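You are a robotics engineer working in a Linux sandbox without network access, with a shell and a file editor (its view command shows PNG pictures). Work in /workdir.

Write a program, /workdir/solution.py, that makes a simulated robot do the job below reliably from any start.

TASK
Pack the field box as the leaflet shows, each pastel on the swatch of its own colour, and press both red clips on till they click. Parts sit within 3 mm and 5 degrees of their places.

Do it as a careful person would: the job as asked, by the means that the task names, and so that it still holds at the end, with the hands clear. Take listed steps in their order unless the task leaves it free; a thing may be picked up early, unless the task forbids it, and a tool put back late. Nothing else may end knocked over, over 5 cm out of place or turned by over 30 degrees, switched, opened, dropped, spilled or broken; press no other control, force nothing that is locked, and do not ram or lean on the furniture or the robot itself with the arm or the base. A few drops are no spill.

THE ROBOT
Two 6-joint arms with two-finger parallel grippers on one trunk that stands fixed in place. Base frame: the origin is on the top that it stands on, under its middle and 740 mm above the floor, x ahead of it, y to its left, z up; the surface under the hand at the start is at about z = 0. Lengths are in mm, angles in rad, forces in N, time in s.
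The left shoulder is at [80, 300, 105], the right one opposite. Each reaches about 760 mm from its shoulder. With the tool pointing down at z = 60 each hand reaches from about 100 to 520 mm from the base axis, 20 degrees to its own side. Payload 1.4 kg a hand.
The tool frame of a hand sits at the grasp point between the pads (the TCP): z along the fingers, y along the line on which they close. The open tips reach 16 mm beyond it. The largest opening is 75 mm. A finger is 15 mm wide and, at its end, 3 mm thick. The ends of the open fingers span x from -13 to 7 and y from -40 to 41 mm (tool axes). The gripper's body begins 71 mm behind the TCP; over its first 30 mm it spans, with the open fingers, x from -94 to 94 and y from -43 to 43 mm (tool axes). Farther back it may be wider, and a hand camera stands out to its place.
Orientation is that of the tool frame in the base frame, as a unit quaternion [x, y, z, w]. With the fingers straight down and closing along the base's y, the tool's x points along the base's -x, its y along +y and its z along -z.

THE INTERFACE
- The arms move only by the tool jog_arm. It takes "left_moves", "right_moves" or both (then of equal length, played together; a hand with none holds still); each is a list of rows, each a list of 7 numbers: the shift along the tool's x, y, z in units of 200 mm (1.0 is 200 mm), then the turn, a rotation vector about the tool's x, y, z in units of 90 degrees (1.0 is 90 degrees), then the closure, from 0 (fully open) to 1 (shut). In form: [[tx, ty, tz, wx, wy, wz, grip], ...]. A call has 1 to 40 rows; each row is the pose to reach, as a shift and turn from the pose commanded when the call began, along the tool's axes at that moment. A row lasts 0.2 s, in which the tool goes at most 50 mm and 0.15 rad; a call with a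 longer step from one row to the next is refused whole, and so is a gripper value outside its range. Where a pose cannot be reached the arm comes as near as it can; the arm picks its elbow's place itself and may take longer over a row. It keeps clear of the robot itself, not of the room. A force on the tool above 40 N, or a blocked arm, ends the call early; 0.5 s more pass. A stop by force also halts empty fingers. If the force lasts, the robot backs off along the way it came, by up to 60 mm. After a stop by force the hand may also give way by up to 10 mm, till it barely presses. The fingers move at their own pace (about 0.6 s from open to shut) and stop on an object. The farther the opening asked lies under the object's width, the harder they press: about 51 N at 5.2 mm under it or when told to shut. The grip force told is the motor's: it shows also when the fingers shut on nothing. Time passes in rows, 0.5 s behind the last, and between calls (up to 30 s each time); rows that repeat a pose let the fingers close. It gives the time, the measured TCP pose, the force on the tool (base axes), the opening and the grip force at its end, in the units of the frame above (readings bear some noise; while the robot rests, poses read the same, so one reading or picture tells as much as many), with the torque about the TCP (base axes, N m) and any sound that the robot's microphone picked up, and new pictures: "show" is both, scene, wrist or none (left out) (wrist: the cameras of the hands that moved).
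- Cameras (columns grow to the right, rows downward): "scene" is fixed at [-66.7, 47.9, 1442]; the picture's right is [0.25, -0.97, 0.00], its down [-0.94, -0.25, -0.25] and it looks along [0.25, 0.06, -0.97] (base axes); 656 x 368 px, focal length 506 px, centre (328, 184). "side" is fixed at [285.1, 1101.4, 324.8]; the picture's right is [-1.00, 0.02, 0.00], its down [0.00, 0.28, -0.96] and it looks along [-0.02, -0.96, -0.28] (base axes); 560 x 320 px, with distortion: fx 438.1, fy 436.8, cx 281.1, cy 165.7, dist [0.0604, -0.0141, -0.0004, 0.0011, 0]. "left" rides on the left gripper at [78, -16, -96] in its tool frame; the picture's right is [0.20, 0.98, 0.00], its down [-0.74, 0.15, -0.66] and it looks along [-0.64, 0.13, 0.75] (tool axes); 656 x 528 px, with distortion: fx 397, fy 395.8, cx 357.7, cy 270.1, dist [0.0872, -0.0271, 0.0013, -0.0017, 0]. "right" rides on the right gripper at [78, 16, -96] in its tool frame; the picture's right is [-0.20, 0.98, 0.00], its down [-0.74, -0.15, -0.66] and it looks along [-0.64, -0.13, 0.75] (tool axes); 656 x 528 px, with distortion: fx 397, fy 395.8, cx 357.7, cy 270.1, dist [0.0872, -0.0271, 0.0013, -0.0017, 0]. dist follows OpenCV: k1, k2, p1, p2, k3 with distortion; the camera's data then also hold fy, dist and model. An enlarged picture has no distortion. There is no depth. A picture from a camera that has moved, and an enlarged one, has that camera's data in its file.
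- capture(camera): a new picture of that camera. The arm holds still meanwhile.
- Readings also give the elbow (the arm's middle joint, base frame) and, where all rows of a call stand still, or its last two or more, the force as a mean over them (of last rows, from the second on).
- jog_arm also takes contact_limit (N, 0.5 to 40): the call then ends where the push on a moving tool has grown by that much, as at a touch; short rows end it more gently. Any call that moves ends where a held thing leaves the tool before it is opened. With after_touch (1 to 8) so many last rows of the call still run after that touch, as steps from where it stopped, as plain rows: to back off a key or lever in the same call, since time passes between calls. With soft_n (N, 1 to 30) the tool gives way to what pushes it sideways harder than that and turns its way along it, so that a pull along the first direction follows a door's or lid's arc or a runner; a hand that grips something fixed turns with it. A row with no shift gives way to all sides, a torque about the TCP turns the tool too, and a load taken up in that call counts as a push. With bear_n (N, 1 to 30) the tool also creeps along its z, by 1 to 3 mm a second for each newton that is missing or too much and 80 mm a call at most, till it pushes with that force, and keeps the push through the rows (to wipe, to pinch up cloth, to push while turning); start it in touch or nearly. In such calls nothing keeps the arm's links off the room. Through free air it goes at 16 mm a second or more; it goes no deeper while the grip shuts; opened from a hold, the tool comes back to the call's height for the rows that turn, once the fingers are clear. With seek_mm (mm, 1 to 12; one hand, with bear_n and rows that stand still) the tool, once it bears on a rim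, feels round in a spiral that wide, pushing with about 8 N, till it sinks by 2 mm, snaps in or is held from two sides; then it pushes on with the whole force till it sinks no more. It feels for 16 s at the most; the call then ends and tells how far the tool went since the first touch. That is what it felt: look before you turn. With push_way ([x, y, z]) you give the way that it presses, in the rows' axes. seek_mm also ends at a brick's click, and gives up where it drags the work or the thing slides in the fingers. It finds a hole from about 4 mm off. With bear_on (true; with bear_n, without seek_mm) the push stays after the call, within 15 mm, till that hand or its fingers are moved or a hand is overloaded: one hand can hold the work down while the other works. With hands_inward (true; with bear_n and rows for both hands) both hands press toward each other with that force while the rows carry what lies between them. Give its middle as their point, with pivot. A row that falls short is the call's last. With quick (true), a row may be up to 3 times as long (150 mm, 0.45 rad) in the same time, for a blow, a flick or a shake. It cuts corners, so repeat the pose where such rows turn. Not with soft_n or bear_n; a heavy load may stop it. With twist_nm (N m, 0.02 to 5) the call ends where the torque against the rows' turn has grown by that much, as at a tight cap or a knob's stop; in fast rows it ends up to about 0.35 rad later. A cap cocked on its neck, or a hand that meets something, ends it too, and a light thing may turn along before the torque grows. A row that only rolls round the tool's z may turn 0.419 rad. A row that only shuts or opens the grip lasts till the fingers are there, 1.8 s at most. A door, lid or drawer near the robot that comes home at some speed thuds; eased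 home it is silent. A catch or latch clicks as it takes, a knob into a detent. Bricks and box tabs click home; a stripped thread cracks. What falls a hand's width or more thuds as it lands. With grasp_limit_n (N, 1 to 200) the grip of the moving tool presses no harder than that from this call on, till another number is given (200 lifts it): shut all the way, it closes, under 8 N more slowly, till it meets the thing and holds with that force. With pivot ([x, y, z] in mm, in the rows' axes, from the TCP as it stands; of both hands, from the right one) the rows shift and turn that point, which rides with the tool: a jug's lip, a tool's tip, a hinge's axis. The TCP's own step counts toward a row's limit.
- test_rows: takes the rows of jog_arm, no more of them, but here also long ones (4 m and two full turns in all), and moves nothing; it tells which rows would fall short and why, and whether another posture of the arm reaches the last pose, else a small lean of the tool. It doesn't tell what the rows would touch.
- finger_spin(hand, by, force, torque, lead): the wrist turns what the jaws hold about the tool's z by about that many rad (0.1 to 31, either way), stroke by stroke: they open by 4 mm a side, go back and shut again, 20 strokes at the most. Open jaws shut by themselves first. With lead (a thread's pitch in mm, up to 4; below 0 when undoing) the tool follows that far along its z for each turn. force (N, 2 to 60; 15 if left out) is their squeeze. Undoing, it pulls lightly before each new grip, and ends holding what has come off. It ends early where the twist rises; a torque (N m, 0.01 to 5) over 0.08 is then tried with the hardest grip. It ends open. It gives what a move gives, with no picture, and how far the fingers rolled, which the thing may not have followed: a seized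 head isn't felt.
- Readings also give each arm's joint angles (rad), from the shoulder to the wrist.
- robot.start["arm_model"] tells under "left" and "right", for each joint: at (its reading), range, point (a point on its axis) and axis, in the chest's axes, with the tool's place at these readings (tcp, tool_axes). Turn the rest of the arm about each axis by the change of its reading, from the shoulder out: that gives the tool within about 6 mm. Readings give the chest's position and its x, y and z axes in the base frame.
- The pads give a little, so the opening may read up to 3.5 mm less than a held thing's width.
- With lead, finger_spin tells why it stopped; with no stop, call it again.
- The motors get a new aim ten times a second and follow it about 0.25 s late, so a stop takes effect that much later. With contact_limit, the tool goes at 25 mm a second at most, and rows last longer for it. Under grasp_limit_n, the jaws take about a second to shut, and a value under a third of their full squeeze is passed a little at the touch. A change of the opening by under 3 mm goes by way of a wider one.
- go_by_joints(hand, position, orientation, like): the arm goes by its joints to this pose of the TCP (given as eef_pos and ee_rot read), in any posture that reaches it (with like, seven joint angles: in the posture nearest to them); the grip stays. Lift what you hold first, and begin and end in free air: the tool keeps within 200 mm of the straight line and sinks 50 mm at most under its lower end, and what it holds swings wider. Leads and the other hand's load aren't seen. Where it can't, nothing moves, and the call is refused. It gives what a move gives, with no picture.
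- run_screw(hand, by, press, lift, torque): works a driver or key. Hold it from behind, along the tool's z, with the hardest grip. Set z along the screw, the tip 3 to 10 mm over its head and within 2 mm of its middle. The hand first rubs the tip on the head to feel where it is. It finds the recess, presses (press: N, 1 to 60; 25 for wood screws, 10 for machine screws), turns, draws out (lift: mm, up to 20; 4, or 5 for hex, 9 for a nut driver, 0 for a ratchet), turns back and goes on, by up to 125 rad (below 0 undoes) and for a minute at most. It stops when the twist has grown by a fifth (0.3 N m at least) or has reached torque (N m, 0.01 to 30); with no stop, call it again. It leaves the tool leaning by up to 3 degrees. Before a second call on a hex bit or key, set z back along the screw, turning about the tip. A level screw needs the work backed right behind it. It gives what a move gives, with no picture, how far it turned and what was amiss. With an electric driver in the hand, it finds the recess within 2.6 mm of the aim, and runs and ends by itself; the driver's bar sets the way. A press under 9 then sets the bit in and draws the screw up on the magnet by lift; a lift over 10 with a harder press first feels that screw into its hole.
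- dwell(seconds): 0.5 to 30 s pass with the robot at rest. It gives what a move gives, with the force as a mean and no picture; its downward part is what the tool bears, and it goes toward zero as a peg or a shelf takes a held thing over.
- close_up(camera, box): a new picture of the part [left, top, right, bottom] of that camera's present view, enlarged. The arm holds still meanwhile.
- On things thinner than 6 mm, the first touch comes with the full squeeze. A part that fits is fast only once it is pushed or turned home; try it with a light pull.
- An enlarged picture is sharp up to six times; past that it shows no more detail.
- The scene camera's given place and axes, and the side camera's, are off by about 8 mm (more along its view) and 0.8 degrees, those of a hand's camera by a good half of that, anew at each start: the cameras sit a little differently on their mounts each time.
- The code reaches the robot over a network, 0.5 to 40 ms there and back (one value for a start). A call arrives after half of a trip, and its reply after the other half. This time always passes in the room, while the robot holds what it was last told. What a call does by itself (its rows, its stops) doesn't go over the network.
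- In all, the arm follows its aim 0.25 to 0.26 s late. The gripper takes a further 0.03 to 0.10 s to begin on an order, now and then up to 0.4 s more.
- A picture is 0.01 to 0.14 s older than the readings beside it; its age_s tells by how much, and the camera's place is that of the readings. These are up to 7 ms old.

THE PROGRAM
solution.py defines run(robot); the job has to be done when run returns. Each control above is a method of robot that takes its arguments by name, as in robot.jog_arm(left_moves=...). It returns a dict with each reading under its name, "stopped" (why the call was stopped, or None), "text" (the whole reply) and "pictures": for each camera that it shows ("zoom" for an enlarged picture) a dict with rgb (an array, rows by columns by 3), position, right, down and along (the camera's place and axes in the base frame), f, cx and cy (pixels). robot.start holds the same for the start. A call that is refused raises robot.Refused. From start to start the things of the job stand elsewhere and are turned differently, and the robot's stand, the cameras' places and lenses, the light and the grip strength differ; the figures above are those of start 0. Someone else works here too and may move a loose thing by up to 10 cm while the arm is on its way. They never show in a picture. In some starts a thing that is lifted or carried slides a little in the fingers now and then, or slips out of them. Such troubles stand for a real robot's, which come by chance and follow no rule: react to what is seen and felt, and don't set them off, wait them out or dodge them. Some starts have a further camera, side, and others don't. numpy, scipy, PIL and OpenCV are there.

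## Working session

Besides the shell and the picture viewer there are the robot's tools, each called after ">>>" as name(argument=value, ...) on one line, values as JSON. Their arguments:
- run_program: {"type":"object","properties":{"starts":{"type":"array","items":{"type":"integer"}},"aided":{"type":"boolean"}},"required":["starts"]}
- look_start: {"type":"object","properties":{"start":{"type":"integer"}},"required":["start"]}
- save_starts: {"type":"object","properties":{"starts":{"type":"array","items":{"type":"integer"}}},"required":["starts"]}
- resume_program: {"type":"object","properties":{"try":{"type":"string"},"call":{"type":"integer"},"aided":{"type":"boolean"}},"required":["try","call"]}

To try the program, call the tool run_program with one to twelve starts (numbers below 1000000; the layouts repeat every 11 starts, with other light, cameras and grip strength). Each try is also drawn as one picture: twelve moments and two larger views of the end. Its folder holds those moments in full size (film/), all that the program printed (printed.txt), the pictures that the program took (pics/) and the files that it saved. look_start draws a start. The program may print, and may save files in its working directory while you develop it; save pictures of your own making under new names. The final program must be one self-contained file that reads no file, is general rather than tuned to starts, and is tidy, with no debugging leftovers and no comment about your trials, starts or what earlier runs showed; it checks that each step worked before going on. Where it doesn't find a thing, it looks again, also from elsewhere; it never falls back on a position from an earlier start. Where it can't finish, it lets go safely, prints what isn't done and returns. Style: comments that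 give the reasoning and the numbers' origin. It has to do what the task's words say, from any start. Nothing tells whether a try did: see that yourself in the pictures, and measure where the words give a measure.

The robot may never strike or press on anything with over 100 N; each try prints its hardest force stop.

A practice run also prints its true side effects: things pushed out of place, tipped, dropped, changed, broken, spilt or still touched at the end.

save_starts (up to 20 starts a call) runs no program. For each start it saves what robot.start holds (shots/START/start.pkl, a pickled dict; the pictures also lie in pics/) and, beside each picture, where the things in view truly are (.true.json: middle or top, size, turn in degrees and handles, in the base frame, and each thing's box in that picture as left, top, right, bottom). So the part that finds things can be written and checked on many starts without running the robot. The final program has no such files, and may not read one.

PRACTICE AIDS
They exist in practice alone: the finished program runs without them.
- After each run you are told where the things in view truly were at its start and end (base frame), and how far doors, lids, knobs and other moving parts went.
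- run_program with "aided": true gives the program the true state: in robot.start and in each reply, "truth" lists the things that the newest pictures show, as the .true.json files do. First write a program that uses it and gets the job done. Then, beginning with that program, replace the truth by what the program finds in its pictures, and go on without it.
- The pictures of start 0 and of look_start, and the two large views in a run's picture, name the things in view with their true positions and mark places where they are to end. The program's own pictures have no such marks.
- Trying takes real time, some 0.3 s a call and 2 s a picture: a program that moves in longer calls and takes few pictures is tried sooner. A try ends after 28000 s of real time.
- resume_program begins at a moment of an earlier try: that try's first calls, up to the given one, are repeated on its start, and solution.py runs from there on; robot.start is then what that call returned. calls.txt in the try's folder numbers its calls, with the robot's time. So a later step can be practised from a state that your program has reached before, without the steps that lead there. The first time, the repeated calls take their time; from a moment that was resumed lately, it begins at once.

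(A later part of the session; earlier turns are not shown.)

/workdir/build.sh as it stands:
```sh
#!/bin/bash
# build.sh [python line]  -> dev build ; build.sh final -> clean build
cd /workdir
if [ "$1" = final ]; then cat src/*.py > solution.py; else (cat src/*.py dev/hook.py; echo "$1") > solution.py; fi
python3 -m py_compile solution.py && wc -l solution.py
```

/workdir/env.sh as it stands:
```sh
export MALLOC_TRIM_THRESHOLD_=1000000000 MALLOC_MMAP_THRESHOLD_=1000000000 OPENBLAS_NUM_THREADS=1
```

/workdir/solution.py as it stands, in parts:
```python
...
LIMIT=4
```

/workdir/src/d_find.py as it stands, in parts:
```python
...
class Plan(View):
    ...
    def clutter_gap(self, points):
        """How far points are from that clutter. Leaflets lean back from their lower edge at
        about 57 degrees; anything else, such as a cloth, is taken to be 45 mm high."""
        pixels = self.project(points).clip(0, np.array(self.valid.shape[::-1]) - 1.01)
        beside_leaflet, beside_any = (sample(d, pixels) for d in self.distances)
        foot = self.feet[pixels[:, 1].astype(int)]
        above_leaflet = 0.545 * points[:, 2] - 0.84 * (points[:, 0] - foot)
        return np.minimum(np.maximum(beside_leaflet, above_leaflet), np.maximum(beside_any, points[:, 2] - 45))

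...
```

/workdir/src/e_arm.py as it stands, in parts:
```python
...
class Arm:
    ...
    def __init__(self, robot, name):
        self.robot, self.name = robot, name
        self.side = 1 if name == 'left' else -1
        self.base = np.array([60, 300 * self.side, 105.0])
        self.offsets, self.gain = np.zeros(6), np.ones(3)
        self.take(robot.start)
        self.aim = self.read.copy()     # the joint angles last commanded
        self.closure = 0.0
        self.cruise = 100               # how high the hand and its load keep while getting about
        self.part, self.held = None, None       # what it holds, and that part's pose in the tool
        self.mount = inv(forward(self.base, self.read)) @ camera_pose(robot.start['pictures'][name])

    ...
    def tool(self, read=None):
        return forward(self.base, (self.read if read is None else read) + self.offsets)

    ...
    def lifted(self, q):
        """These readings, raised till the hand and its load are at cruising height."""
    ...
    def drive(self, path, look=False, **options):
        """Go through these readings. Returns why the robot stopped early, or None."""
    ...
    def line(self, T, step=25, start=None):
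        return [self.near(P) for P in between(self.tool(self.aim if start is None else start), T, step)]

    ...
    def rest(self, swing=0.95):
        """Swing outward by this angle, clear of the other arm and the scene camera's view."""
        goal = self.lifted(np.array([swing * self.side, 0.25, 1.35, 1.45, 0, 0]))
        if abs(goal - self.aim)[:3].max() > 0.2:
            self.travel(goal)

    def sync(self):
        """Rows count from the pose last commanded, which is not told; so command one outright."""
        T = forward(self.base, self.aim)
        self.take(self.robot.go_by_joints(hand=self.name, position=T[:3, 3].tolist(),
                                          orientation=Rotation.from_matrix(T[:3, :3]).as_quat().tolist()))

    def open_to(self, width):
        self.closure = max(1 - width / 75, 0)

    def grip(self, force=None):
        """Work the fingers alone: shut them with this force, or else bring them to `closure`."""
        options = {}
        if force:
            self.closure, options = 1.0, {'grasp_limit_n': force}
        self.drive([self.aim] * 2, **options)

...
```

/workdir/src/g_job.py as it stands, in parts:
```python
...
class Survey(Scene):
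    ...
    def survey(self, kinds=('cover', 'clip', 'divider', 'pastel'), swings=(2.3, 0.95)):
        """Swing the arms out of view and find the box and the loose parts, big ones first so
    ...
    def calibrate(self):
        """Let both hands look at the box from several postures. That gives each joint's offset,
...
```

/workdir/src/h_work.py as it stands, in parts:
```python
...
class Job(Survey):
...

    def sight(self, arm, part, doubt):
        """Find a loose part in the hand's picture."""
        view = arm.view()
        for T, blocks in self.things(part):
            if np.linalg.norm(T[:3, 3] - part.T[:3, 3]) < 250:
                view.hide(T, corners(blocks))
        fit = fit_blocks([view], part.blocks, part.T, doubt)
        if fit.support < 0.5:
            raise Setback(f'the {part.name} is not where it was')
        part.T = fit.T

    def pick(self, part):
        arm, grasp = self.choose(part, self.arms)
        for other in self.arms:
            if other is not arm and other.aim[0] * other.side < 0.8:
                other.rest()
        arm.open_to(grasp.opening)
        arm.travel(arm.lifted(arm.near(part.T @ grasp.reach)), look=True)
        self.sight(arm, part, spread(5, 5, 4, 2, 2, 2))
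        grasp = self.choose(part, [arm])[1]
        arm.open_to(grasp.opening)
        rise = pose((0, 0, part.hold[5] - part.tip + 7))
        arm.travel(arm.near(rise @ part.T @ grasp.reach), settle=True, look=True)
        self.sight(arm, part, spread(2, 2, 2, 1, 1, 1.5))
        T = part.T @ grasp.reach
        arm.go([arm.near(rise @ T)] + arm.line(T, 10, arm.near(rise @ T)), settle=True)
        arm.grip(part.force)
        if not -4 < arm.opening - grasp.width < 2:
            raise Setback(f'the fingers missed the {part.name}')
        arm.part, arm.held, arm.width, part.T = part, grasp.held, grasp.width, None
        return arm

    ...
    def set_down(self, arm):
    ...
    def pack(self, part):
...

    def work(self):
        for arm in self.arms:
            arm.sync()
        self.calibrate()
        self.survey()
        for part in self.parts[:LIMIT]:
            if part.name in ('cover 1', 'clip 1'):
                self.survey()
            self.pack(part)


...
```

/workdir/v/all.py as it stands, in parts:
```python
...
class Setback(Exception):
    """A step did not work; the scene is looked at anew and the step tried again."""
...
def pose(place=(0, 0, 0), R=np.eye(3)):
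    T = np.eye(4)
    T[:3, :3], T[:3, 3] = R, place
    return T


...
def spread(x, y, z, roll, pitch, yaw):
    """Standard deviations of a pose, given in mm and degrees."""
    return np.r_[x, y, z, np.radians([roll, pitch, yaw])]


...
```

View /workdir/v/r.png

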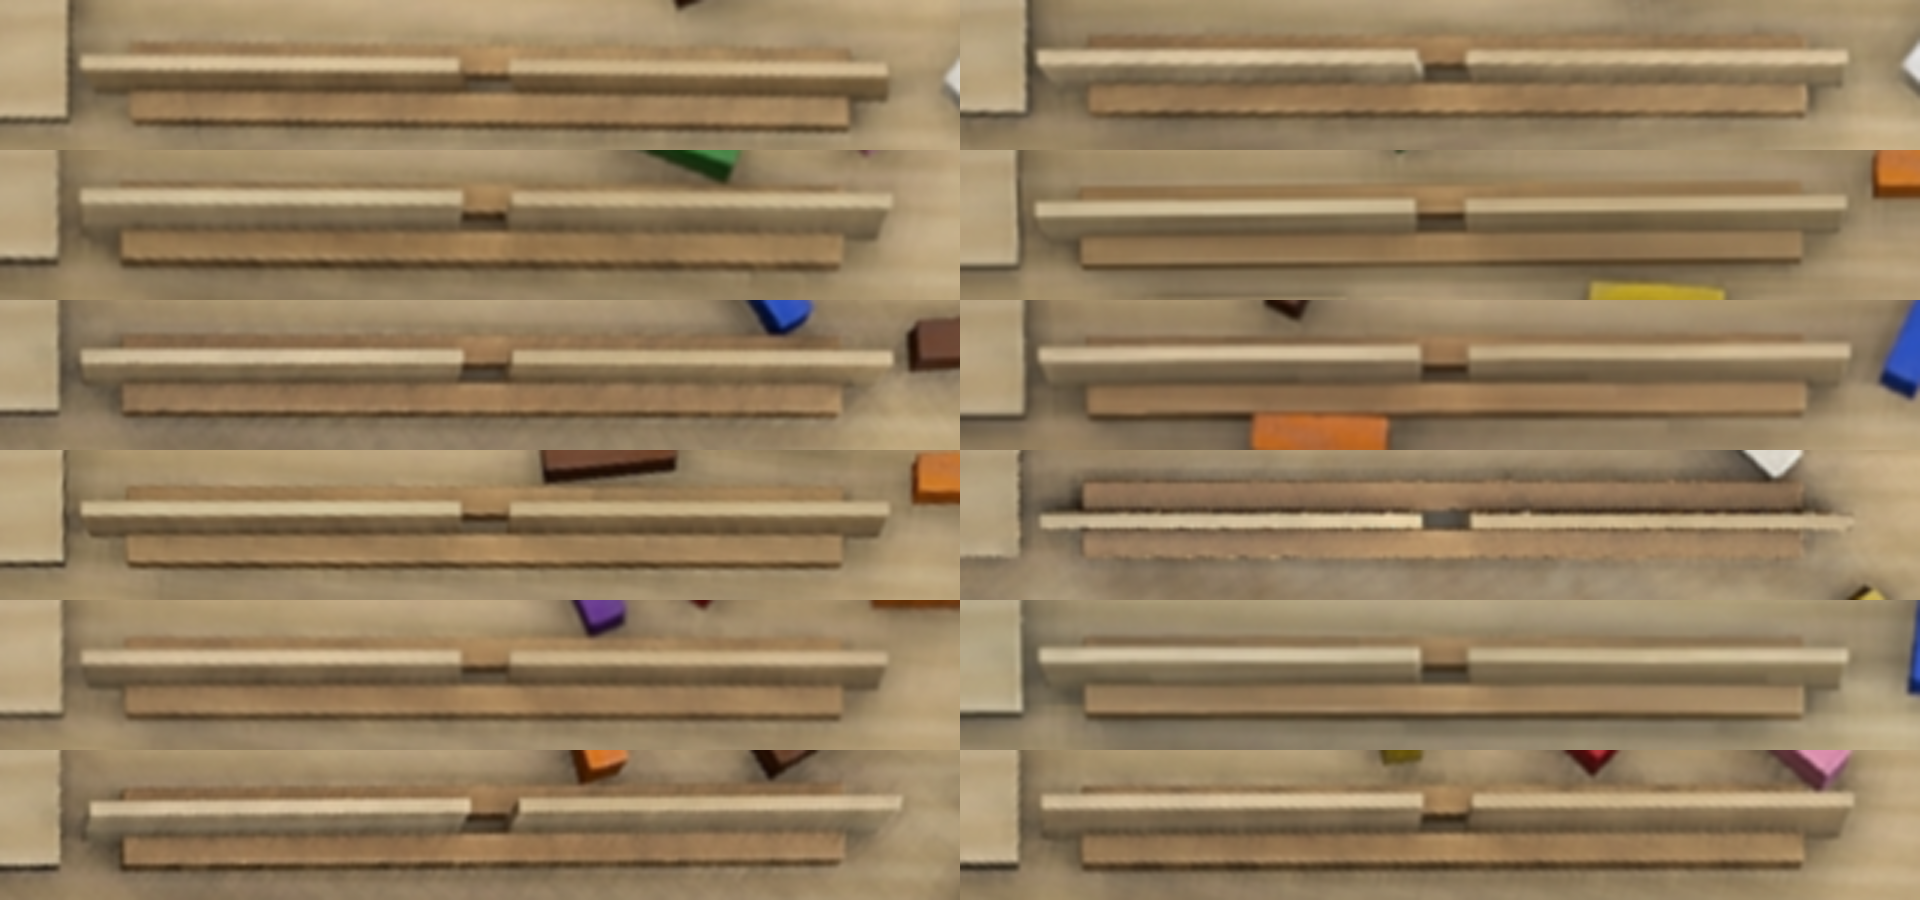

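```bash
cd /workdir && . ./env.sh && python3 - <<'E'
p='src/d_find.py'; s=open(p).read()
s=s.replace("""        return np.minimum(np.maximum(beside_leaflet, above_leaflet), np.maximum(beside_any, points[:, 2] - 45))""",
"""        to_leaflet = np.where(beside_leaflet > 0, np.maximum(beside_leaflet, above_leaflet), above_leaflet)
        return np.minimum(to_leaflet - 3, np.maximum(beside_any, points[:, 2] - 45))""")
open(p,'w').write(s)
p='src/e_arm.py'; s=open(p).read()
s=s.replace("""    def open_to(self""","""    def back_off(self):
        \"\"\"After a setback, go straight up and start counting anew.\"\"\"
        self.drive(self.line(pose(self.tool(self.lifted(self.aim))[:3, 3], self.tool(self.aim)[:3, :3])))
        self.aim = self.read.copy()
        self.sync()

    def open_to(self""")
s=s.replace("        self.part, self.held = None, None       # what it holds, and that part's pose in the tool","        self.part, self.held, self.width = None, None, 0    # what it holds, its pose in the tool")
open(p,'w').write(s)
p='src/h_work.py'; s=open(p).read()
s=s.replace("def sight(self, arm, part, doubt):","def sight(self, arm, part, doubt, least=0.5):").replace("""        if fit.support < 0.5:
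            raise Setback(f'the {part.name} is not where it was')
        part.T = fit.T""","""        if fit.support < least:
            raise Setback(f'the {part.name} is not where it was')
        part.T = fit.T""").replace("self.sight(arm, part, spread(2, 2, 2, 1, 1, 1.5))","self.sight(arm, part, spread(1.5, 1.5, 2, 1, 1, 1), 0.3)")
a=s.index("    def work(self):")
s=s[:a]+'''    def clear_hands(self):
        for arm in self.arms:
            if arm.part and arm.opening < arm.width - 4.5:
                arm.part = None
            if not arm.part and arm.closure == 1:
                arm.open_to(arm.opening + 8)
                arm.grip()
            arm.back_off()
            if arm.part:
                self.set_down(arm)

    def work(self):
        for arm in self.arms:
            arm.sync()
        self.calibrate()
        self.survey()
        setbacks = 0
        for part in self.parts[:LIMIT]:
            if part.name in ('cover 1', 'clip 1'):
                self.survey()
            while not part.packed:
                try:
                    if part.T is None:
                        raise Setback(f'the {part.name} is not in sight')
                    self.pack(part)
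                except Setback as setback:
                    print(setback)
                    setbacks += 1
                    if setbacks > 4:
                        return
                    self.clear_hands()
                    self.survey()
        for arm in self.arms:
            arm.rest()


def run(robot):
    Job(robot).work()
'''
open(p,'w').write(s)
E
./build.sh "LIMIT=19"
```

```text
1497 solution.py
```

>>> run_program(starts=[0])

```text
start 0: the program ran to its end; ended at 879 s after 321 calls; force stops 0; side effects: none; picture: runs/012_start0/film.png
truly, at the start (base frame, mm): field box middle [297.0, 200.0, 28.0], turned -90.0 degrees; chunky pastel middle [101.0, 142.0, 9.0], turned -115.0 degrees; chunky pastel middle [529.0, -118.0, 13.0], turned -141.0 degrees; chunky pastel middle [68.0, -122.0, 9.0], turned -10.0 degrees; chunky pastel middle [438.0, -190.0, 17.0], turned 169.0 degrees; chunky pastel middle [343.0, 14.0, 17.0], turned 66.0 degrees; chunky pastel middle [348.0, -70.0, 17.0], turned 179.0 degrees; chunky pastel middle [462.0, -120.0, 17.0], turned -45.0 degrees; chunky pastel middle [260.0, -95.0, 17.0], turned 122.0 degrees; chunky pastel middle [454.0, -13.0, 17.0], turned -41.0 degrees; chunky pastel middle [133.0, 61.0, 9.0], turned 129.0 degrees; chunky pastel middle [491.0, 101.0, 17.0], turned -64.0 degrees; chunky pastel middle [153.0, -61.0, 9.0], turned -86.0 degrees; foam-lined cover middle [183.0, 495.0, 21.0], turned -44.0 degrees; foam-lined cover middle [355.0, 450.0, 22.0], turned 0.0 degrees; foam-lined cover middle [463.0, 450.0, 22.0], turned 0.0 degrees
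truly, at the end (base frame, mm): field box middle [296.0, 200.0, 28.0], turned -90.0 degrees; chunky pastel middle [345.0, 292.0, 29.0], turned -91.0 degrees; chunky pastel middle [312.0, 291.0, 29.0], turned -91.0 degrees; chunky pastel middle [280.0, 292.0, 29.0], turned -90.0 degrees; chunky pastel middle [248.0, 291.0, 29.0], turned 90.0 degrees; chunky pastel middle [312.0, 199.0, 29.0], turned 90.0 degrees; chunky pastel middle [247.0, 199.0, 29.0], turned 90.0 degrees; chunky pastel middle [346.0, 108.0, 29.0], turned -90.0 degrees; chunky pastel middle [314.0, 107.0, 29.0], turned 90.0 degrees; chunky pastel middle [279.0, 107.0, 29.0], turned -90.0 degrees; chunky pastel middle [247.0, 107.0, 29.0], turned -90.0 degrees; foam-lined cover middle [296.0, 199.0, 51.0], turned -90.0 degrees; foam-lined cover middle [296.0, 293.0, 51.0], turned 90.0 degrees; foam-lined cover middle [293.0, 108.0, 56.0], turned 90.0 degrees; divider middle [296.0, 246.0, 32.0], turned 90.0 degrees; divider middle [296.0, 154.0, 32.0], turned 90.0 degrees
divider 1 seated [ 0.4 -0. ] 0.93
divider 2 seated [ 0.2 -0.1] 0.85
pink pastel seated [0.6 2.4] 0.9
red pastel seated [1.  0.9] 0.91
orange pastel seated [ 1.4 -0.2] 0.93
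yellow pastel seated [ 0.8 -0.6] 0.98
purple pastel seated [0.6 0.5] 0.94
blue pastel seated [0.8 0.9] 0.97
teal pastel seated [1.2 0.4] 0.98
green pastel seated [1.5 0.7] 0.89
black pastel seated [0.3 0.6] 0.94
brown pastel seated [1.4 3.5] 0.84
grey pastel seated [0.4 0.8] 0.95
white pastel seated [1.  0.6] 1.0
cover 1 seated [2.2 4.1] 0.77
cover 2 seated [2.2 4.2] 0.91
cover 3 seated [ 2.6 14.3] 0.71
clip 1 seated [ 2.7 16.6] 0.82
clip 2 seated [3.4 6.1] 0.83
calls 321 real 872 cpu 120
```

View /workdir/runs/012_start0/film.png

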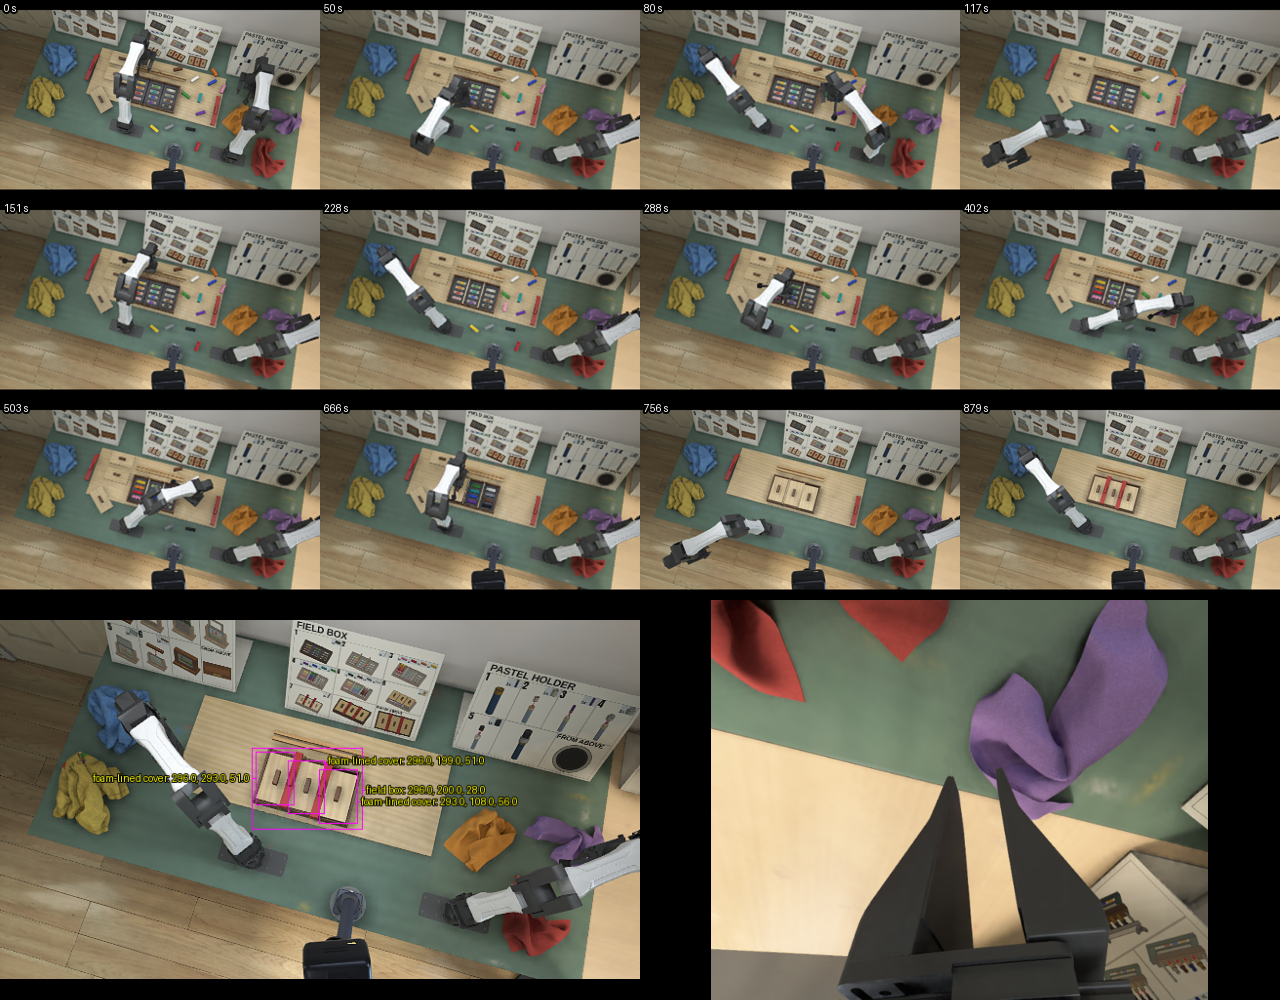

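```bash
cd /workdir; awk '/CHOOSE cover 1/{f=1} f' runs/012_start0/trace.txt | cut -c1-170 | grep -v "grip<"
```

```text
[220] CHOOSE cover 1 left at [349. 450.   9.] side 0 pitch 0 cost 0.0 open 28 room 45.8
[223] l pick<pack n25 at [349. 452.  90.] err (0.0 0.5 1.0 | -0.4 -0.0 0.3) F [ 1.  0. -0.] w28.0 t651 
[223]   fit sight<pick sup 0.89 n135 d (-0.0 1.0 -1.6 | 0.2 1.7 0.2) sd (0.4 0.1 0.4 | 0.4 0.3 0.1) t0.0
[223] CHOOSE cover 1 left at [350. 450.   7.] side 0 pitch 0 cost 0.0 open 28 room 41.0
[224] l pick<pack n10 at [349. 450.  58.] err (-0.3 -0.7 -0.2 | -0.2 0.1 0.0) F [-0.  1. -0.] w28.0 t654 
[224]   fit sight<pick sup 0.81 n128 d (-1.4 -0.7 -0.4 | 0.4 -0.2 0.1) sd (0.4 0.1 0.3 | 0.4 0.3 0.2) t0.1
[225] l pick<pack n12 at [349. 451.  35.] err (0.1 -0.7 -0.9 | 0.1 -0.0 -0.2) F [ 0. -0.  0.] w28.0 t657 
[227] l insert<pack n22 at [291. 293. 104.] err (1.6 0.6 0.1 | 0.0 0.1 0.1) F [ 1.  0. -0.] w13.5 t663 
[227]   fit see_load<insert sup 0.86 n97 d (-1.2 -0.2 1.4 | -0.3 -0.0 0.2) sd (0.4 0.1 0.3 | 0.4 0.3 0.2) t0.0
[227]   fit see_box<insert sup 0.75 n240 d (0.6 -1.6 -2.0 | 0.8 -0.6 -1.6) sd (0.3 0.4 0.7 | 0.4 0.3 0.2) t0.2
[228] l insert<pack n10 at [291. 293.  78.] err (0.4 -0.1 0.1 | 0.1 0.1 0.2) F [-0. -0. -0.] w13.5 t666 
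[228]   fit see_load<insert sup 0.78 n97 d (0.5 0.2 0.1 | 0.1 -0.6 -0.3) sd (0.4 0.1 0.3 | 0.4 0.3 0.2) t0.1
[228]   fit see_box<insert sup 0.88 n242 d (-1.8 0.5 0.5 | -0.1 1.2 1.2) sd (0.1 0.2 0.3 | 0.2 0.2 0.2) t0.2
[229] l insert<pack n9 at [289. 294.  80.] err (-0.2 0.6 -0.1 | -0.2 -0.1 0.1) F [-0. -0. -0.] w13.5 t669 
[229]   fit see_load<insert sup 0.92 n97 d (-0.2 0.2 -0.5 | 0.3 0.6 0.2) sd (0.4 0.1 0.3 | 0.4 0.3 0.2) t0.0
[229]   fit see_box<insert sup 0.87 n206 d (-0.3 -0.2 0.3 | 0.0 -0.1 0.1) sd (0.2 0.3 0.4 | 0.2 0.3 0.3) t0.2
[230] l insert<pack n11 at [290. 293.  66.] err (0.8 -0.1 0.7 | 0.1 -0.2 0.1) F [1. 0. 1.] w13.5 t672 
[232] l insert<pack n2 at [290. 293.  90.] err (0.8 -0.1 0.3 | 0.1 -0.1 0.1) F [ 0. -0.  0.] w22.2 t674 
[232]   fit see_box<insert sup 0.84 n306 d (0.9 -0.0 0.9 | -0.2 0.2 -0.0) sd (0.1 0.2 0.3 | 0.2 0.2 0.1) t0.3
[232]   fit insert<pack sup 0.77 n118 d (-2.0 -0.9 2.0 | -1.3 1.0 0.0) sd (0.4 0.2 0.5 | 0.4 0.3 0.2) t0.0
[232] CHOOSE cover 2 left at [179. 496.   3.] side 180 pitch 0 cost 0.0 open 28 room 53.3
[233] l pick<pack n15 at [178. 497. 106.] err (1.5 1.0 1.5 | 0.3 0.1 -0.3) F [0. 1. 1.] w28.3 t678 
[233]   fit sight<pick sup 0.73 n137 d (1.7 -1.9 5.1 | -0.5 1.8 -0.6) sd (0.3 0.1 0.5 | 0.5 0.4 0.2) t0.1
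[233] CHOOSE cover 2 left at [176. 496.   8.] side 180 pitch 0 cost 0.0 open 28 room 49.3
[234] l pick<pack n10 at [174. 497.  59.] err (0.8 0.9 0.2 | 0.2 -0.2 -0.1) F [-1.  0.  1.] w28.3 t680 
[234]   fit sight<pick sup 0.68 n129 d (-0.2 -0.8 -0.2 | -0.8 0.2 0.1) sd (0.4 0.1 0.3 | 0.5 0.4 0.2) t0.1
[235] l pick<pack n12 at [173. 496.  37.] err (-0.0 -0.5 0.4 | -0.3 -0.0 -0.1) F [0. 0. 1.] w28.3 t684 
[237] l insert<pack n22 at [289. 203. 115.] err (1.3 2.0 -1.6 | -0.0 -0.1 0.1) F [-1.  0. -0.] w13.2 t690 
[237]   fit see_load<insert sup 0.86 n98 d (0.3 0.1 0.3 | 0.1 0.1 0.5) sd (0.4 0.1 0.3 | 0.4 0.3 0.2) t0.0
[237]   fit see_box<insert sup 0.85 n346 d (0.2 1.0 -0.8 | -0.1 0.3 0.4) sd (0.3 0.1 0.2 | 0.2 0.1 0.1) t0.2
[238] l insert<pack n11 at [291. 200.  81.] err (1.2 -0.1 -0.9 | 0.0 -0.1 0.1) F [-0. -0.  0.] w13.2 t693 
[238]   fit see_load<insert sup 0.94 n98 d (-0.2 -0.7 0.5 | -1.3 0.3 -0.2) sd (0.4 0.1 0.3 | 0.5 0.3 0.1) t0.0
[238]   fit see_box<insert sup 0.86 n257 d (-0.2 -0.0 -0.1 | 0.3 -0.2 -0.2) sd (0.3 0.2 0.4 | 0.3 0.1 0.1) t0.2
[239] l insert<pack n9 at [289. 201.  81.] err (-0.0 0.2 -0.6 | 0.2 0.2 -0.0) F [-0.  0. -1.] w13.2 t696 
[239]   fit see_load<insert sup 0.92 n98 d (-0.6 -0.0 -0.1 | -0.2 1.1 0.3) sd (0.4 0.1 0.3 | 0.4 0.3 0.2) t0.0
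[239]   fit see_box<insert sup 0.87 n264 d (-0.2 -0.2 -0.7 | -0.1 0.1 0.0) sd (0.3 0.2 0.3 | 0.3 0.1 0.1) t0.2
[240] l insert<pack n9 at [288. 201.  81.] err (-1.2 0.6 0.1 | 0.1 0.2 0.1) F [ 0. -0. -0.] w13.2 t698 
[240]   fit see_load<insert sup 0.96 n96 d (-0.0 0.3 -1.2 | 0.6 -0.8 -0.3) sd (0.4 0.1 0.3 | 0.5 0.3 0.1) t0.0
[240]   fit see_box<insert sup 0.83 n272 d (-0.7 0.0 0.8 | -0.0 -0.1 0.2) sd (0.3 0.2 0.3 | 0.3 0.1 0.1) t0.3
[241] l insert<pack n9 at [289. 201.  83.] err (0.8 -0.1 0.2 | -0.1 -0.2 -0.2) F [-0.  0. -1.] w13.2 t701 
[241]   fit see_load<insert sup 0.83 n98 d (-0.2 0.1 -0.2 | 0.4 0.1 0.0) sd (0.3 0.1 0.3 | 0.5 0.4 0.2) t0.1
[241]   fit see_box<insert sup 0.81 n268 d (1.1 0.1 -0.3 | -0.0 -0.1 -0.4) sd (0.3 0.2 0.3 | 0.3 0.1 0.1) t0.3
[242] l insert<pack n9 at [289. 200.  83.] err (0.1 0.1 -0.1 | 0.1 -0.1 0.0) F [-0. -0. -1.] w13.2 t704 
[242]   fit see_load<insert sup 0.95 n98 d (0.2 0.0 -0.0 | 0.0 -0.4 -0.1) sd (0.3 0.1 0.3 | 0.5 0.3 0.1) t0.0
[242]   fit see_box<insert sup 0.82 n267 d (-0.4 -0.1 -0.0 | 0.0 0.1 0.2) sd (0.3 0.2 0.3 | 0.3 0.1 0.1) t0.2
[243] l insert<pack n11 at [289. 200.  69.] err (0.4 -0.9 1.6 | 0.1 -0.2 0.4) F [-0.  0. -0.] w13.2 t707 
[245] l insert<pack n2 at [288. 200.  92.] err (-0.2 -0.1 0.1 | 0.2 0.0 0.4) F [ 1. -0. -0.] w22.7 t709 
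[245]   fit see_box<insert sup 0.77 n314 d (0.1 0.4 0.1 | -0.1 0.1 0.2) sd (0.3 0.2 0.3 | 0.2 0.1 0.1) t0.3
[245]   fit insert<pack sup 0.91 n128 d (1.9 0.8 1.7 | -1.2 -1.3 -0.1) sd (0.4 0.1 0.3 | 0.4 0.3 0.2) t0.1
[245] CHOOSE cover 3 left at [459. 451.   6.] side 0 pitch 0 cost 0.0 open 28 room 59.8
[247] l pick<pack n23 at [457. 451. 105.] err (-0.6 -1.7 1.2 | 0.2 -0.6 0.2) F [-1. -1. -1.] w28.3 t715 
[247]   fit sight<pick sup 0.79 n151 d (-2.2 -1.1 3.8 | 0.2 2.1 0.5) sd (0.4 0.1 0.4 | 0.4 0.4 0.2) t0.1
[247] CHOOSE cover 3 left at [458. 453.  10.] side 0 pitch 0 cost 0.0 open 28 room 59.4
[248] l pick<pack n10 at [456. 453.  61.] err (-0.8 -0.7 -0.2 | -0.1 0.2 -0.1) F [-0.  0. -0.] w28.3 t718 
[248]   fit sight<pick sup 0.73 n129 d (0.8 -0.6 -2.2 | -1.1 -0.2 -0.0) sd (0.4 0.1 0.3 | 0.5 0.3 0.1) t0.1
[249] l pick<pack n12 at [456. 453.  37.] err (-0.4 0.2 -0.4 | -0.1 -0.1 0.3) F [ 0. -1.  0.] w28.3 t721 
[252] l insert<pack n28 at [288. 109. 114.] err (-0.9 1.0 -2.0 | 0.1 0.1 -0.2) F [ 1.  0. -0.] w13.0 t729 
[252]   fit see_load<insert sup 0.78 n96 d (0.4 -0.3 -0.4 | -0.8 -0.2 -0.0) sd (0.4 0.1 0.3 | 0.5 0.3 0.2) t0.1
[252]   fit see_box<insert sup 0.84 n128 d (0.9 0.7 -0.0 | -0.9 -0.2 -0.2) sd (0.4 1.5 1.9 | 1.1 0.3 0.3) t0.2
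[253] l insert<pack n11 at [290. 108.  82.] err (-0.1 0.3 -0.5 | 0.0 -0.0 -0.0) F [ 1.  0. -1.] w13.0 t732 
[253]   fit see_load<insert sup 0.98 n97 d (-0.1 -0.0 -0.0 | -0.3 0.2 -0.0) sd (0.3 0.1 0.3 | 0.4 0.3 0.1) t0.0
[253]   fit see_box<insert sup 0.93 n106 d (-0.8 -1.2 1.0 | 1.5 0.3 0.4) sd (0.3 1.4 1.3 | 0.8 0.3 0.2) t0.1
[254] l insert<pack n9 at [288. 108.  84.] err (0.2 0.1 0.4 | -0.0 0.0 -0.1) F [ 0.  1. -0.] w13.0 t735 
[254]   fit see_load<insert sup 0.92 n96 d (0.1 0.0 0.1 | -0.0 -0.1 0.0) sd (0.4 0.1 0.3 | 0.4 0.3 0.1) t0.0
[254]   fit see_box<insert sup 0.94 n110 d (0.6 -1.1 0.2 | 0.7 0.1 0.2) sd (0.3 0.9 1.1 | 0.7 0.3 0.2) t0.2
[255] l insert<pack n9 at [286. 107.  82.] err (-0.6 0.3 -1.3 | 0.3 0.0 -0.0) F [ 0. -0.  0.] w13.0 t737 
[255]   fit see_load<insert sup 0.94 n96 d (0.1 0.0 0.1 | -0.1 -0.1 -0.0) sd (0.4 0.1 0.3 | 0.4 0.3 0.1) t0.1
[255]   fit see_box<insert sup 0.97 n114 d (-0.8 0.9 -0.7 | -1.1 -0.1 -0.2) sd (0.2 0.6 1.0 | 0.7 0.2 0.2) t0.2
[256] l insert<pack n9 at [289. 107.  83.] err (0.6 -0.6 0.5 | -0.0 -0.1 0.0) F [-0.  0. -1.] w13.0 t740 
[256]   fit see_load<insert sup 0.93 n96 d (0.0 0.0 0.0 | 0.0 -0.1 0.0) sd (0.4 0.1 0.3 | 0.4 0.3 0.1) t0.0
[256]   fit see_box<insert sup 0.92 n109 d (0.4 -2.2 1.1 | 1.4 0.2 0.3) sd (0.3 1.1 1.2 | 0.8 0.3 0.2) t0.1
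[257] l insert<pack n9 at [284. 108.  83.] err (-0.5 0.4 -1.0 | -0.2 0.1 -0.0) F [ 1. -1. -0.] w13.0 t742 
[257]   fit see_load<insert sup 0.92 n97 d (-0.1 -0.0 0.0 | 0.0 0.0 0.0) sd (0.3 0.1 0.3 | 0.4 0.4 0.1) t0.0
[257]   fit see_box<insert sup 0.95 n110 d (-0.6 -0.4 0.4 | -0.7 -0.2 -0.1) sd (0.2 0.6 1.0 | 0.7 0.3 0.2) t0.1
[258] l insert<pack n11 at [285. 108.  77.] err (-0.3 -0.3 8.3 | -0.5 -0.1 0.0) F [0. 0. 3.] w13.1 t746 
[260] l insert<pack n3 at [285. 109.  93.] err (0.0 0.7 -0.6 | -0.0 0.3 0.0) F [0. 1. 0.] w22.5 t748 
[260]   fit see_box<insert sup 0.87 n167 d (-0.4 -0.3 1.0 | 1.2 0.3 0.3) sd (0.2 0.7 1.0 | 0.7 0.2 0.2) t0.2
[260]   fit insert<pack sup 0.71 n118 d (-1.4 0.3 3.2 | 1.6 7.8 -0.5) sd (0.5 0.1 0.3 | 0.4 0.3 0.2) t0.0
[262] l rest<survey n36 at [-144.  523.  167.] err (-1.6 -3.5 -4.0 | -0.4 -0.1 0.1) F [-0.  1.  0.] w22.5 t756 
[267] survey box [292.2 202.2   2.9] -89.5 missing []
[267] CHOOSE clip 1 left at [357. 614.   5.] side 0 pitch 0 cost 0.0 open 26 room 40.2
[268] l pick<pack n22 at [359. 612. 102.] err (2.4 -1.6 2.8 | -0.0 -0.8 0.2) F [-1. -2. -1.] w26.5 t769 
[268]   fit sight<pick sup 0.84 n147 d (-2.8 5.6 -0.8 | 4.2 -2.3 -1.5) sd (0.7 0.3 1.1 | 0.8 0.6 0.1) t0.1
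[268] CHOOSE clip 1 left at [355. 620.   4.] side 0 pitch 0 cost 0.0 open 26 room 40.9
[269] l pick<pack n10 at [353. 617.  64.] err (0.9 0.1 1.4 | -0.1 -0.2 0.1) F [-0.  0.  0.] w26.5 t772 
[269]   fit sight<pick sup 0.91 n131 d (0.8 0.5 -0.6 | 1.3 -0.7 -0.1) sd (0.6 0.3 0.7 | 0.7 0.4 0.1) t0.0
[270] l pick<pack n11 at [352. 616.  44.] err (-0.5 -0.5 -0.5 | -0.1 0.0 0.1) F [-1. -0. -0.] w26.5 t774 
[272] l insert<pack n18 at [291. 247. 125.] err (-0.7 1.7 -0.7 | 0.2 0.3 -0.3) F [-1. -0. -1.] w11.3 t780 
[272]   fit see_load<insert sup 0.92 n88 d (1.9 -0.2 0.0 | 0.0 -0.4 -0.4) sd (0.9 0.3 1.1 | 0.7 1.3 0.3) t0.0
[272]   fit see_box<insert sup 0.96 n228 d (-1.8 3.1 -0.2 | -1.3 -0.4 0.4) sd (0.7 0.6 0.6 | 0.6 0.4 0.4) t0.2
[273] l insert<pack n11 at [294. 249.  88.] err (-0.9 0.7 -1.0 | -0.0 0.1 -0.1) F [-0.  1. -0.] w11.3 t783 
[273]   fit see_load<insert sup 0.89 n83 d (0.2 0.2 -0.1 | -0.4 -0.0 0.4) sd (0.6 0.3 0.7 | 0.7 0.8 0.3) t0.0
[273]   fit see_box<insert sup 0.83 n172 d (0.0 -0.6 1.3 | 0.3 -0.3 0.1) sd (0.8 0.7 0.6 | 0.5 0.4 0.4) t0.1
[274] l insert<pack n9 at [294. 247.  90.] err (0.7 -1.2 0.2 | -0.0 -0.2 0.0) F [-0. -0.  0.] w11.3 t786 
[274]   fit see_load<insert sup 0.89 n83 d (0.1 0.0 -0.1 | -0.1 0.0 0.0) sd (0.6 0.3 0.7 | 0.7 0.8 0.3) t0.0
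[274]   fit see_box<insert sup 0.82 n175 d (0.3 0.9 0.4 | 0.2 -0.1 0.0) sd (0.8 0.7 0.6 | 0.5 0.4 0.4) t0.2
[275] l insert<pack n9 at [293. 248.  90.] err (-1.2 0.3 -0.4 | 0.2 0.2 -0.1) F [ 1.  0. -1.] w11.3 t788 
[275]   fit see_load<insert sup 0.89 n83 d (0.0 0.0 -0.1 | -0.0 0.0 0.0) sd (0.6 0.3 0.7 | 0.7 0.8 0.3) t0.0
[275]   fit see_box<insert sup 0.78 n178 d (0.5 1.9 1.4 | 0.5 -0.6 -0.6) sd (0.9 1.0 0.8 | 0.5 0.4 0.4) t0.2
[276] l insert<pack n9 at [296. 249.  91.] err (0.3 0.1 0.1 | 0.0 0.0 0.1) F [-0. -0. -1.] w11.3 t791 
[276]   fit see_load<insert sup 0.89 n83 d (0.0 0.0 -0.0 | 0.0 0.0 -0.0) sd (0.6 0.3 0.7 | 0.7 0.8 0.3) t0.0
[276]   fit see_box<insert sup 0.77 n180 d (0.9 -0.5 0.6 | 0.8 -0.1 -0.7) sd (0.8 0.8 0.6 | 0.5 0.4 0.4) t0.2
[277] l insert<pack n9 at [295. 248.  92.] err (-0.2 0.6 0.5 | -0.1 0.0 -0.1) F [-0.  0. -1.] w11.2 t793 
[277]   fit see_load<insert sup 0.89 n83 d (-0.0 0.0 -0.0 | 0.1 0.0 -0.0) sd (0.6 0.3 0.7 | 0.7 0.8 0.3) t0.0
[277]   fit see_box<insert sup 0.78 n175 d (-0.4 -2.0 1.5 | -0.3 -0.8 0.5) sd (0.8 0.7 0.6 | 0.5 0.4 0.4) t0.2
[278] l insert<pack n13 at [294. 249.  78.] err (1.3 -0.1 8.6 | -0.1 -0.8 0.2) F [4. 0. 7.] w11.2 t797 
[279] l insert<pack n2 at [294. 249.  77.] err (1.8 -0.2 10.0 | -0.1 -0.9 0.2) F [ 3. -0.  7.] w11.2 t798 
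[280] l insert<pack n2 at [294. 249.  77.] err (1.2 -0.0 12.3 | -0.1 -0.8 0.2) F [ 3. -0. 11.] w11.2 t799 
[281] l insert<pack n2 at [294. 249.  77.] err (1.6 -0.1 15.4 | -0.2 -1.2 0.2) F [ 3. -1. 11.] w11.2 t800 
[282] l insert<pack n2 at [294. 249.  77.] err (1.6 -0.0 18.1 | -0.2 -1.2 0.2) F [ 2.  0. 14.] w11.2 t800 
[283] l insert<pack n2 at [294. 249.  77.] err (1.6 -0.0 21.1 | -0.2 -1.2 0.2) F [ 3. -0. 14.] w11.2 t801 
[284] l insert<pack n2 at [294. 249.  76.] err (1.5 0.0 23.6 | -0.2 -1.2 0.2) F [ 4.  0. 19.] w11.2 t802 
[285] l insert<pack n2 at [294. 249.  76.] err (1.5 0.1 26.5 | -0.3 -1.5 0.2) F [ 3.  0. 20.] w11.2 t803 
[286] l insert<pack n2 at [294. 249.  76.] err (1.3 0.2 29.2 | -0.3 -2.0 0.2) F [ 3. -0. 23.] w11.2 t804 
[287] l insert<pack n2 at [294. 249.  76.] err (1.2 -0.0 32.2 | -0.4 -2.1 0.2) F [ 3. -1. 24.] w11.2 t805 
[289] l insert<pack n3 at [294. 246.  77.] err (1.7 -2.3 8.6 | -1.1 -1.8 0.2) F [-2. -0.  5.] w20.2 t808 
[289]   fit see_box<insert sup 0.97 n141 d (-0.1 -3.3 -1.6 | 0.6 0.4 -0.7) sd (1.1 1.4 1.0 | 0.5 0.4 0.5) t0.2
[289]   fit insert<pack sup 0.82 n97 d (0.9 0.8 9.4 | 0.4 4.6 0.4) sd (0.7 0.4 0.6 | 0.9 0.4 0.2) t0.0
[289] CHOOSE clip 2 right at [ 292. -174.    7.] side 0 pitch 0 cost 0.0 open 26 room 37.0
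[290] l rest<pick n17 at [237. 546. 173.] err (0.3 -1.6 1.5 | 0.2 -0.0 0.2) F [0. 1. 0.] w20.2 t812 
[291] r pick<pack n19 at [ 290. -175.   97.] err (-2.9 0.1 -3.7 | 0.2 0.3 -0.2) F [ 1.  0. -1.] w25.6 t816 
[291]   fit sight<pick sup 0.79 n153 d (-8.3 -2.6 -3.3 | 1.3 -2.2 0.7) sd (0.8 0.4 1.1 | 0.8 0.5 0.1) t0.0
[291] CHOOSE clip 2 right at [ 283. -176.    4.] side 0 pitch 0 cost 0.0 open 26 room 31.0
[292] r pick<pack n10 at [ 282. -178.   61.] err (-0.9 0.6 -2.3 | 0.0 0.1 -0.2) F [ 1. -1.  0.] w25.6 t819 
[292]   fit sight<pick sup 0.78 n141 d (0.4 1.3 -0.1 | 0.4 -0.5 0.1) sd (0.7 0.3 0.7 | 0.8 0.4 0.1) t0.0
[293] r pick<pack n11 at [ 282. -178.   45.] err (-0.8 -0.4 -0.0 | 0.1 0.2 0.2) F [ 1. -0.  1.] w25.6 t822 
[295] r set_down<pack n14 at [299.   1. 125.] err (0.5 1.3 -0.8 | 0.2 -0.1 0.0) F [-1.  0. -1.] w11.2 t827 
[295]   fit see_load<set_down sup 0.89 n88 d (0.1 -0.2 0.2 | 0.6 -0.0 0.0) sd (0.9 0.3 0.9 | 0.8 1.1 0.3) t0.0
[296] r set_down<pack n15 at [301.   1.  46.] err (2.0 0.3 0.6 | 0.0 -0.3 -0.2) F [1. 0. 1.] w11.2 t830 
[298] r set_down<pack n4 at [301.   0.  97.] err (0.3 -0.6 -3.3 | -0.3 0.2 -0.1) F [ 0.  0. -1.] w20.1 t833 
[298] CHOOSE clip 2 left at [302.   0.   6.] side 0 pitch 0 cost 0.0 open 26 room 39.4
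[300] r rest<pick n23 at [ 233. -541.  167.] err (0.5 0.4 -1.0 | -0.2 0.4 0.2) F [ 1. -1.  0.] w20.1 t838 
[302] l pick<pack n23 at [300.   2. 100.] err (-1.1 1.4 0.5 | -0.1 -0.1 -0.0) F [-0.  2. -1.] w25.9 t844 
[302]   fit sight<pick sup 0.74 n144 d (4.2 1.8 1.3 | 1.5 0.1 -0.3) sd (0.8 0.4 1.0 | 1.1 0.5 0.1) t0.1
[302] CHOOSE clip 2 left at [306.   2.   7.] side 0 pitch 0 cost 0.0 open 26 room 39.1
[303] l pick<pack n10 at [306.   1.  67.] err (1.0 0.1 0.9 | -0.2 -0.2 -0.0) F [-1.  1. -0.] w25.9 t847 
[303]   fit sight<pick sup 0.86 n119 d (0.7 -0.2 -0.2 | -0.8 -0.2 -0.1) sd (0.6 0.3 0.7 | 0.7 0.4 0.1) t0.0
[304] l pick<pack n11 at [306.   2.  47.] err (-0.1 0.4 -0.4 | 0.1 -0.1 -0.0) F [-0.  2. -0.] w25.9 t850 
[306] l insert<pack n14 at [289. 156. 126.] err (-1.2 -0.9 0.9 | 0.6 0.5 0.2) F [ 1. -0. -1.] w10.9 t855 
[306]   fit see_load<insert sup 0.86 n84 d (0.2 0.3 0.6 | -0.1 0.1 -0.2) sd (0.9 0.3 1.1 | 0.7 1.3 0.3) t0.0
[306]   fit see_box<insert sup 0.95 n211 d (2.1 -1.8 3.5 | -0.6 0.2 0.5) sd (0.5 0.6 0.9 | 0.6 0.3 0.3) t0.2
[307] l insert<pack n11 at [289. 154.  94.] err (-0.5 -0.3 0.2 | 0.1 0.1 0.1) F [-0. -0. -0.] w10.9 t858 
[307]   fit see_load<insert sup 0.89 n84 d (0.0 0.1 0.0 | 0.1 -0.0 0.1) sd (0.6 0.3 0.7 | 0.7 0.8 0.3) t0.0
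[307]   fit see_box<insert sup 0.81 n175 d (-0.0 0.5 0.8 | 1.0 -0.7 0.3) sd (0.6 0.9 1.0 | 0.6 0.3 0.3) t0.1
[308] l insert<pack n9 at [289. 155.  95.] err (-0.3 -0.4 0.1 | 0.0 0.1 -0.0) F [1. 0. 0.] w10.9 t860 
[308]   fit see_load<insert sup 0.90 n84 d (0.0 0.0 -0.0 | 0.1 -0.0 0.0) sd (0.6 0.3 0.7 | 0.7 0.8 0.3) t0.0
[308]   fit see_box<insert sup 0.84 n178 d (0.3 0.4 -0.5 | 0.0 0.0 -0.0) sd (0.6 0.8 0.9 | 0.6 0.3 0.3) t0.1
[309] l insert<pack n13 at [289. 155.  79.] err (-0.1 -0.1 7.8 | -0.4 -0.1 -0.0) F [1. 0. 4.] w10.9 t864 
[310] l insert<pack n2 at [290. 155.  79.] err (0.3 -0.3 9.2 | -0.5 -0.2 -0.0) F [1. 1. 5.] w10.9 t864 
[311] l insert<pack n2 at [289. 154.  78.] err (-0.0 -0.4 11.5 | -0.6 -0.2 -0.1) F [4. 1. 7.] w10.9 t865 
[312] l insert<pack n2 at [290. 154.  77.] err (0.2 -0.5 13.5 | -0.7 -0.3 -0.1) F [ 3.  1. 10.] w10.9 t866 
[313] l insert<pack n2 at [290. 154.  77.] err (-0.0 -0.4 15.7 | -0.7 -0.4 -0.1) F [ 3. -1. 10.] w10.9 t867 
[314] l insert<pack n2 at [290. 154.  75.] err (0.2 -0.4 17.4 | -0.8 -0.5 -0.1) F [ 2.  0. 12.] w10.9 t868 
[315] l insert<pack n2 at [290. 154.  74.] err (0.3 -0.5 19.2 | -0.9 -0.6 -0.2) F [ 4.  0. 13.] w11.0 t869 
[316] l insert<pack n2 at [290. 154.  73.] err (0.4 -0.5 21.7 | -1.0 -0.6 -0.2) F [ 4.  1. 17.] w10.9 t870 
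[317] l insert<pack n2 at [290. 154.  73.] err (0.4 -0.4 24.7 | -1.0 -0.7 -0.2) F [ 4.  0. 17.] w10.9 t871 
[318] l insert<pack n2 at [290. 154.  73.] err (0.3 -0.7 27.2 | -1.2 -0.8 -0.2) F [ 2.  2. 20.] w10.9 t872 
[320] l insert<pack n3 at [289. 154.  74.] err (-0.9 -0.1 3.3 | -0.6 -0.4 -0.1) F [-2.  1. -0.] w20.4 t874 
[320]   fit see_box<insert sup 0.81 n161 d (-0.3 -0.5 -0.5 | 0.6 -0.1 0.4) sd (0.8 0.7 0.9 | 0.6 0.3 0.4) t0.2
[320]   fit insert<pack sup 0.83 n95 d (0.3 1.1 1.8 | 2.2 2.4 -1.8) sd (0.7 0.5 1.1 | 1.2 1.1 0.3) t0.0
[321] l rest<work n21 at [238. 548. 171.] err (0.9 0.6 -0.2 | 0.1 0.1 0.3) F [-1. -2. -1.] w20.3 t879 
```

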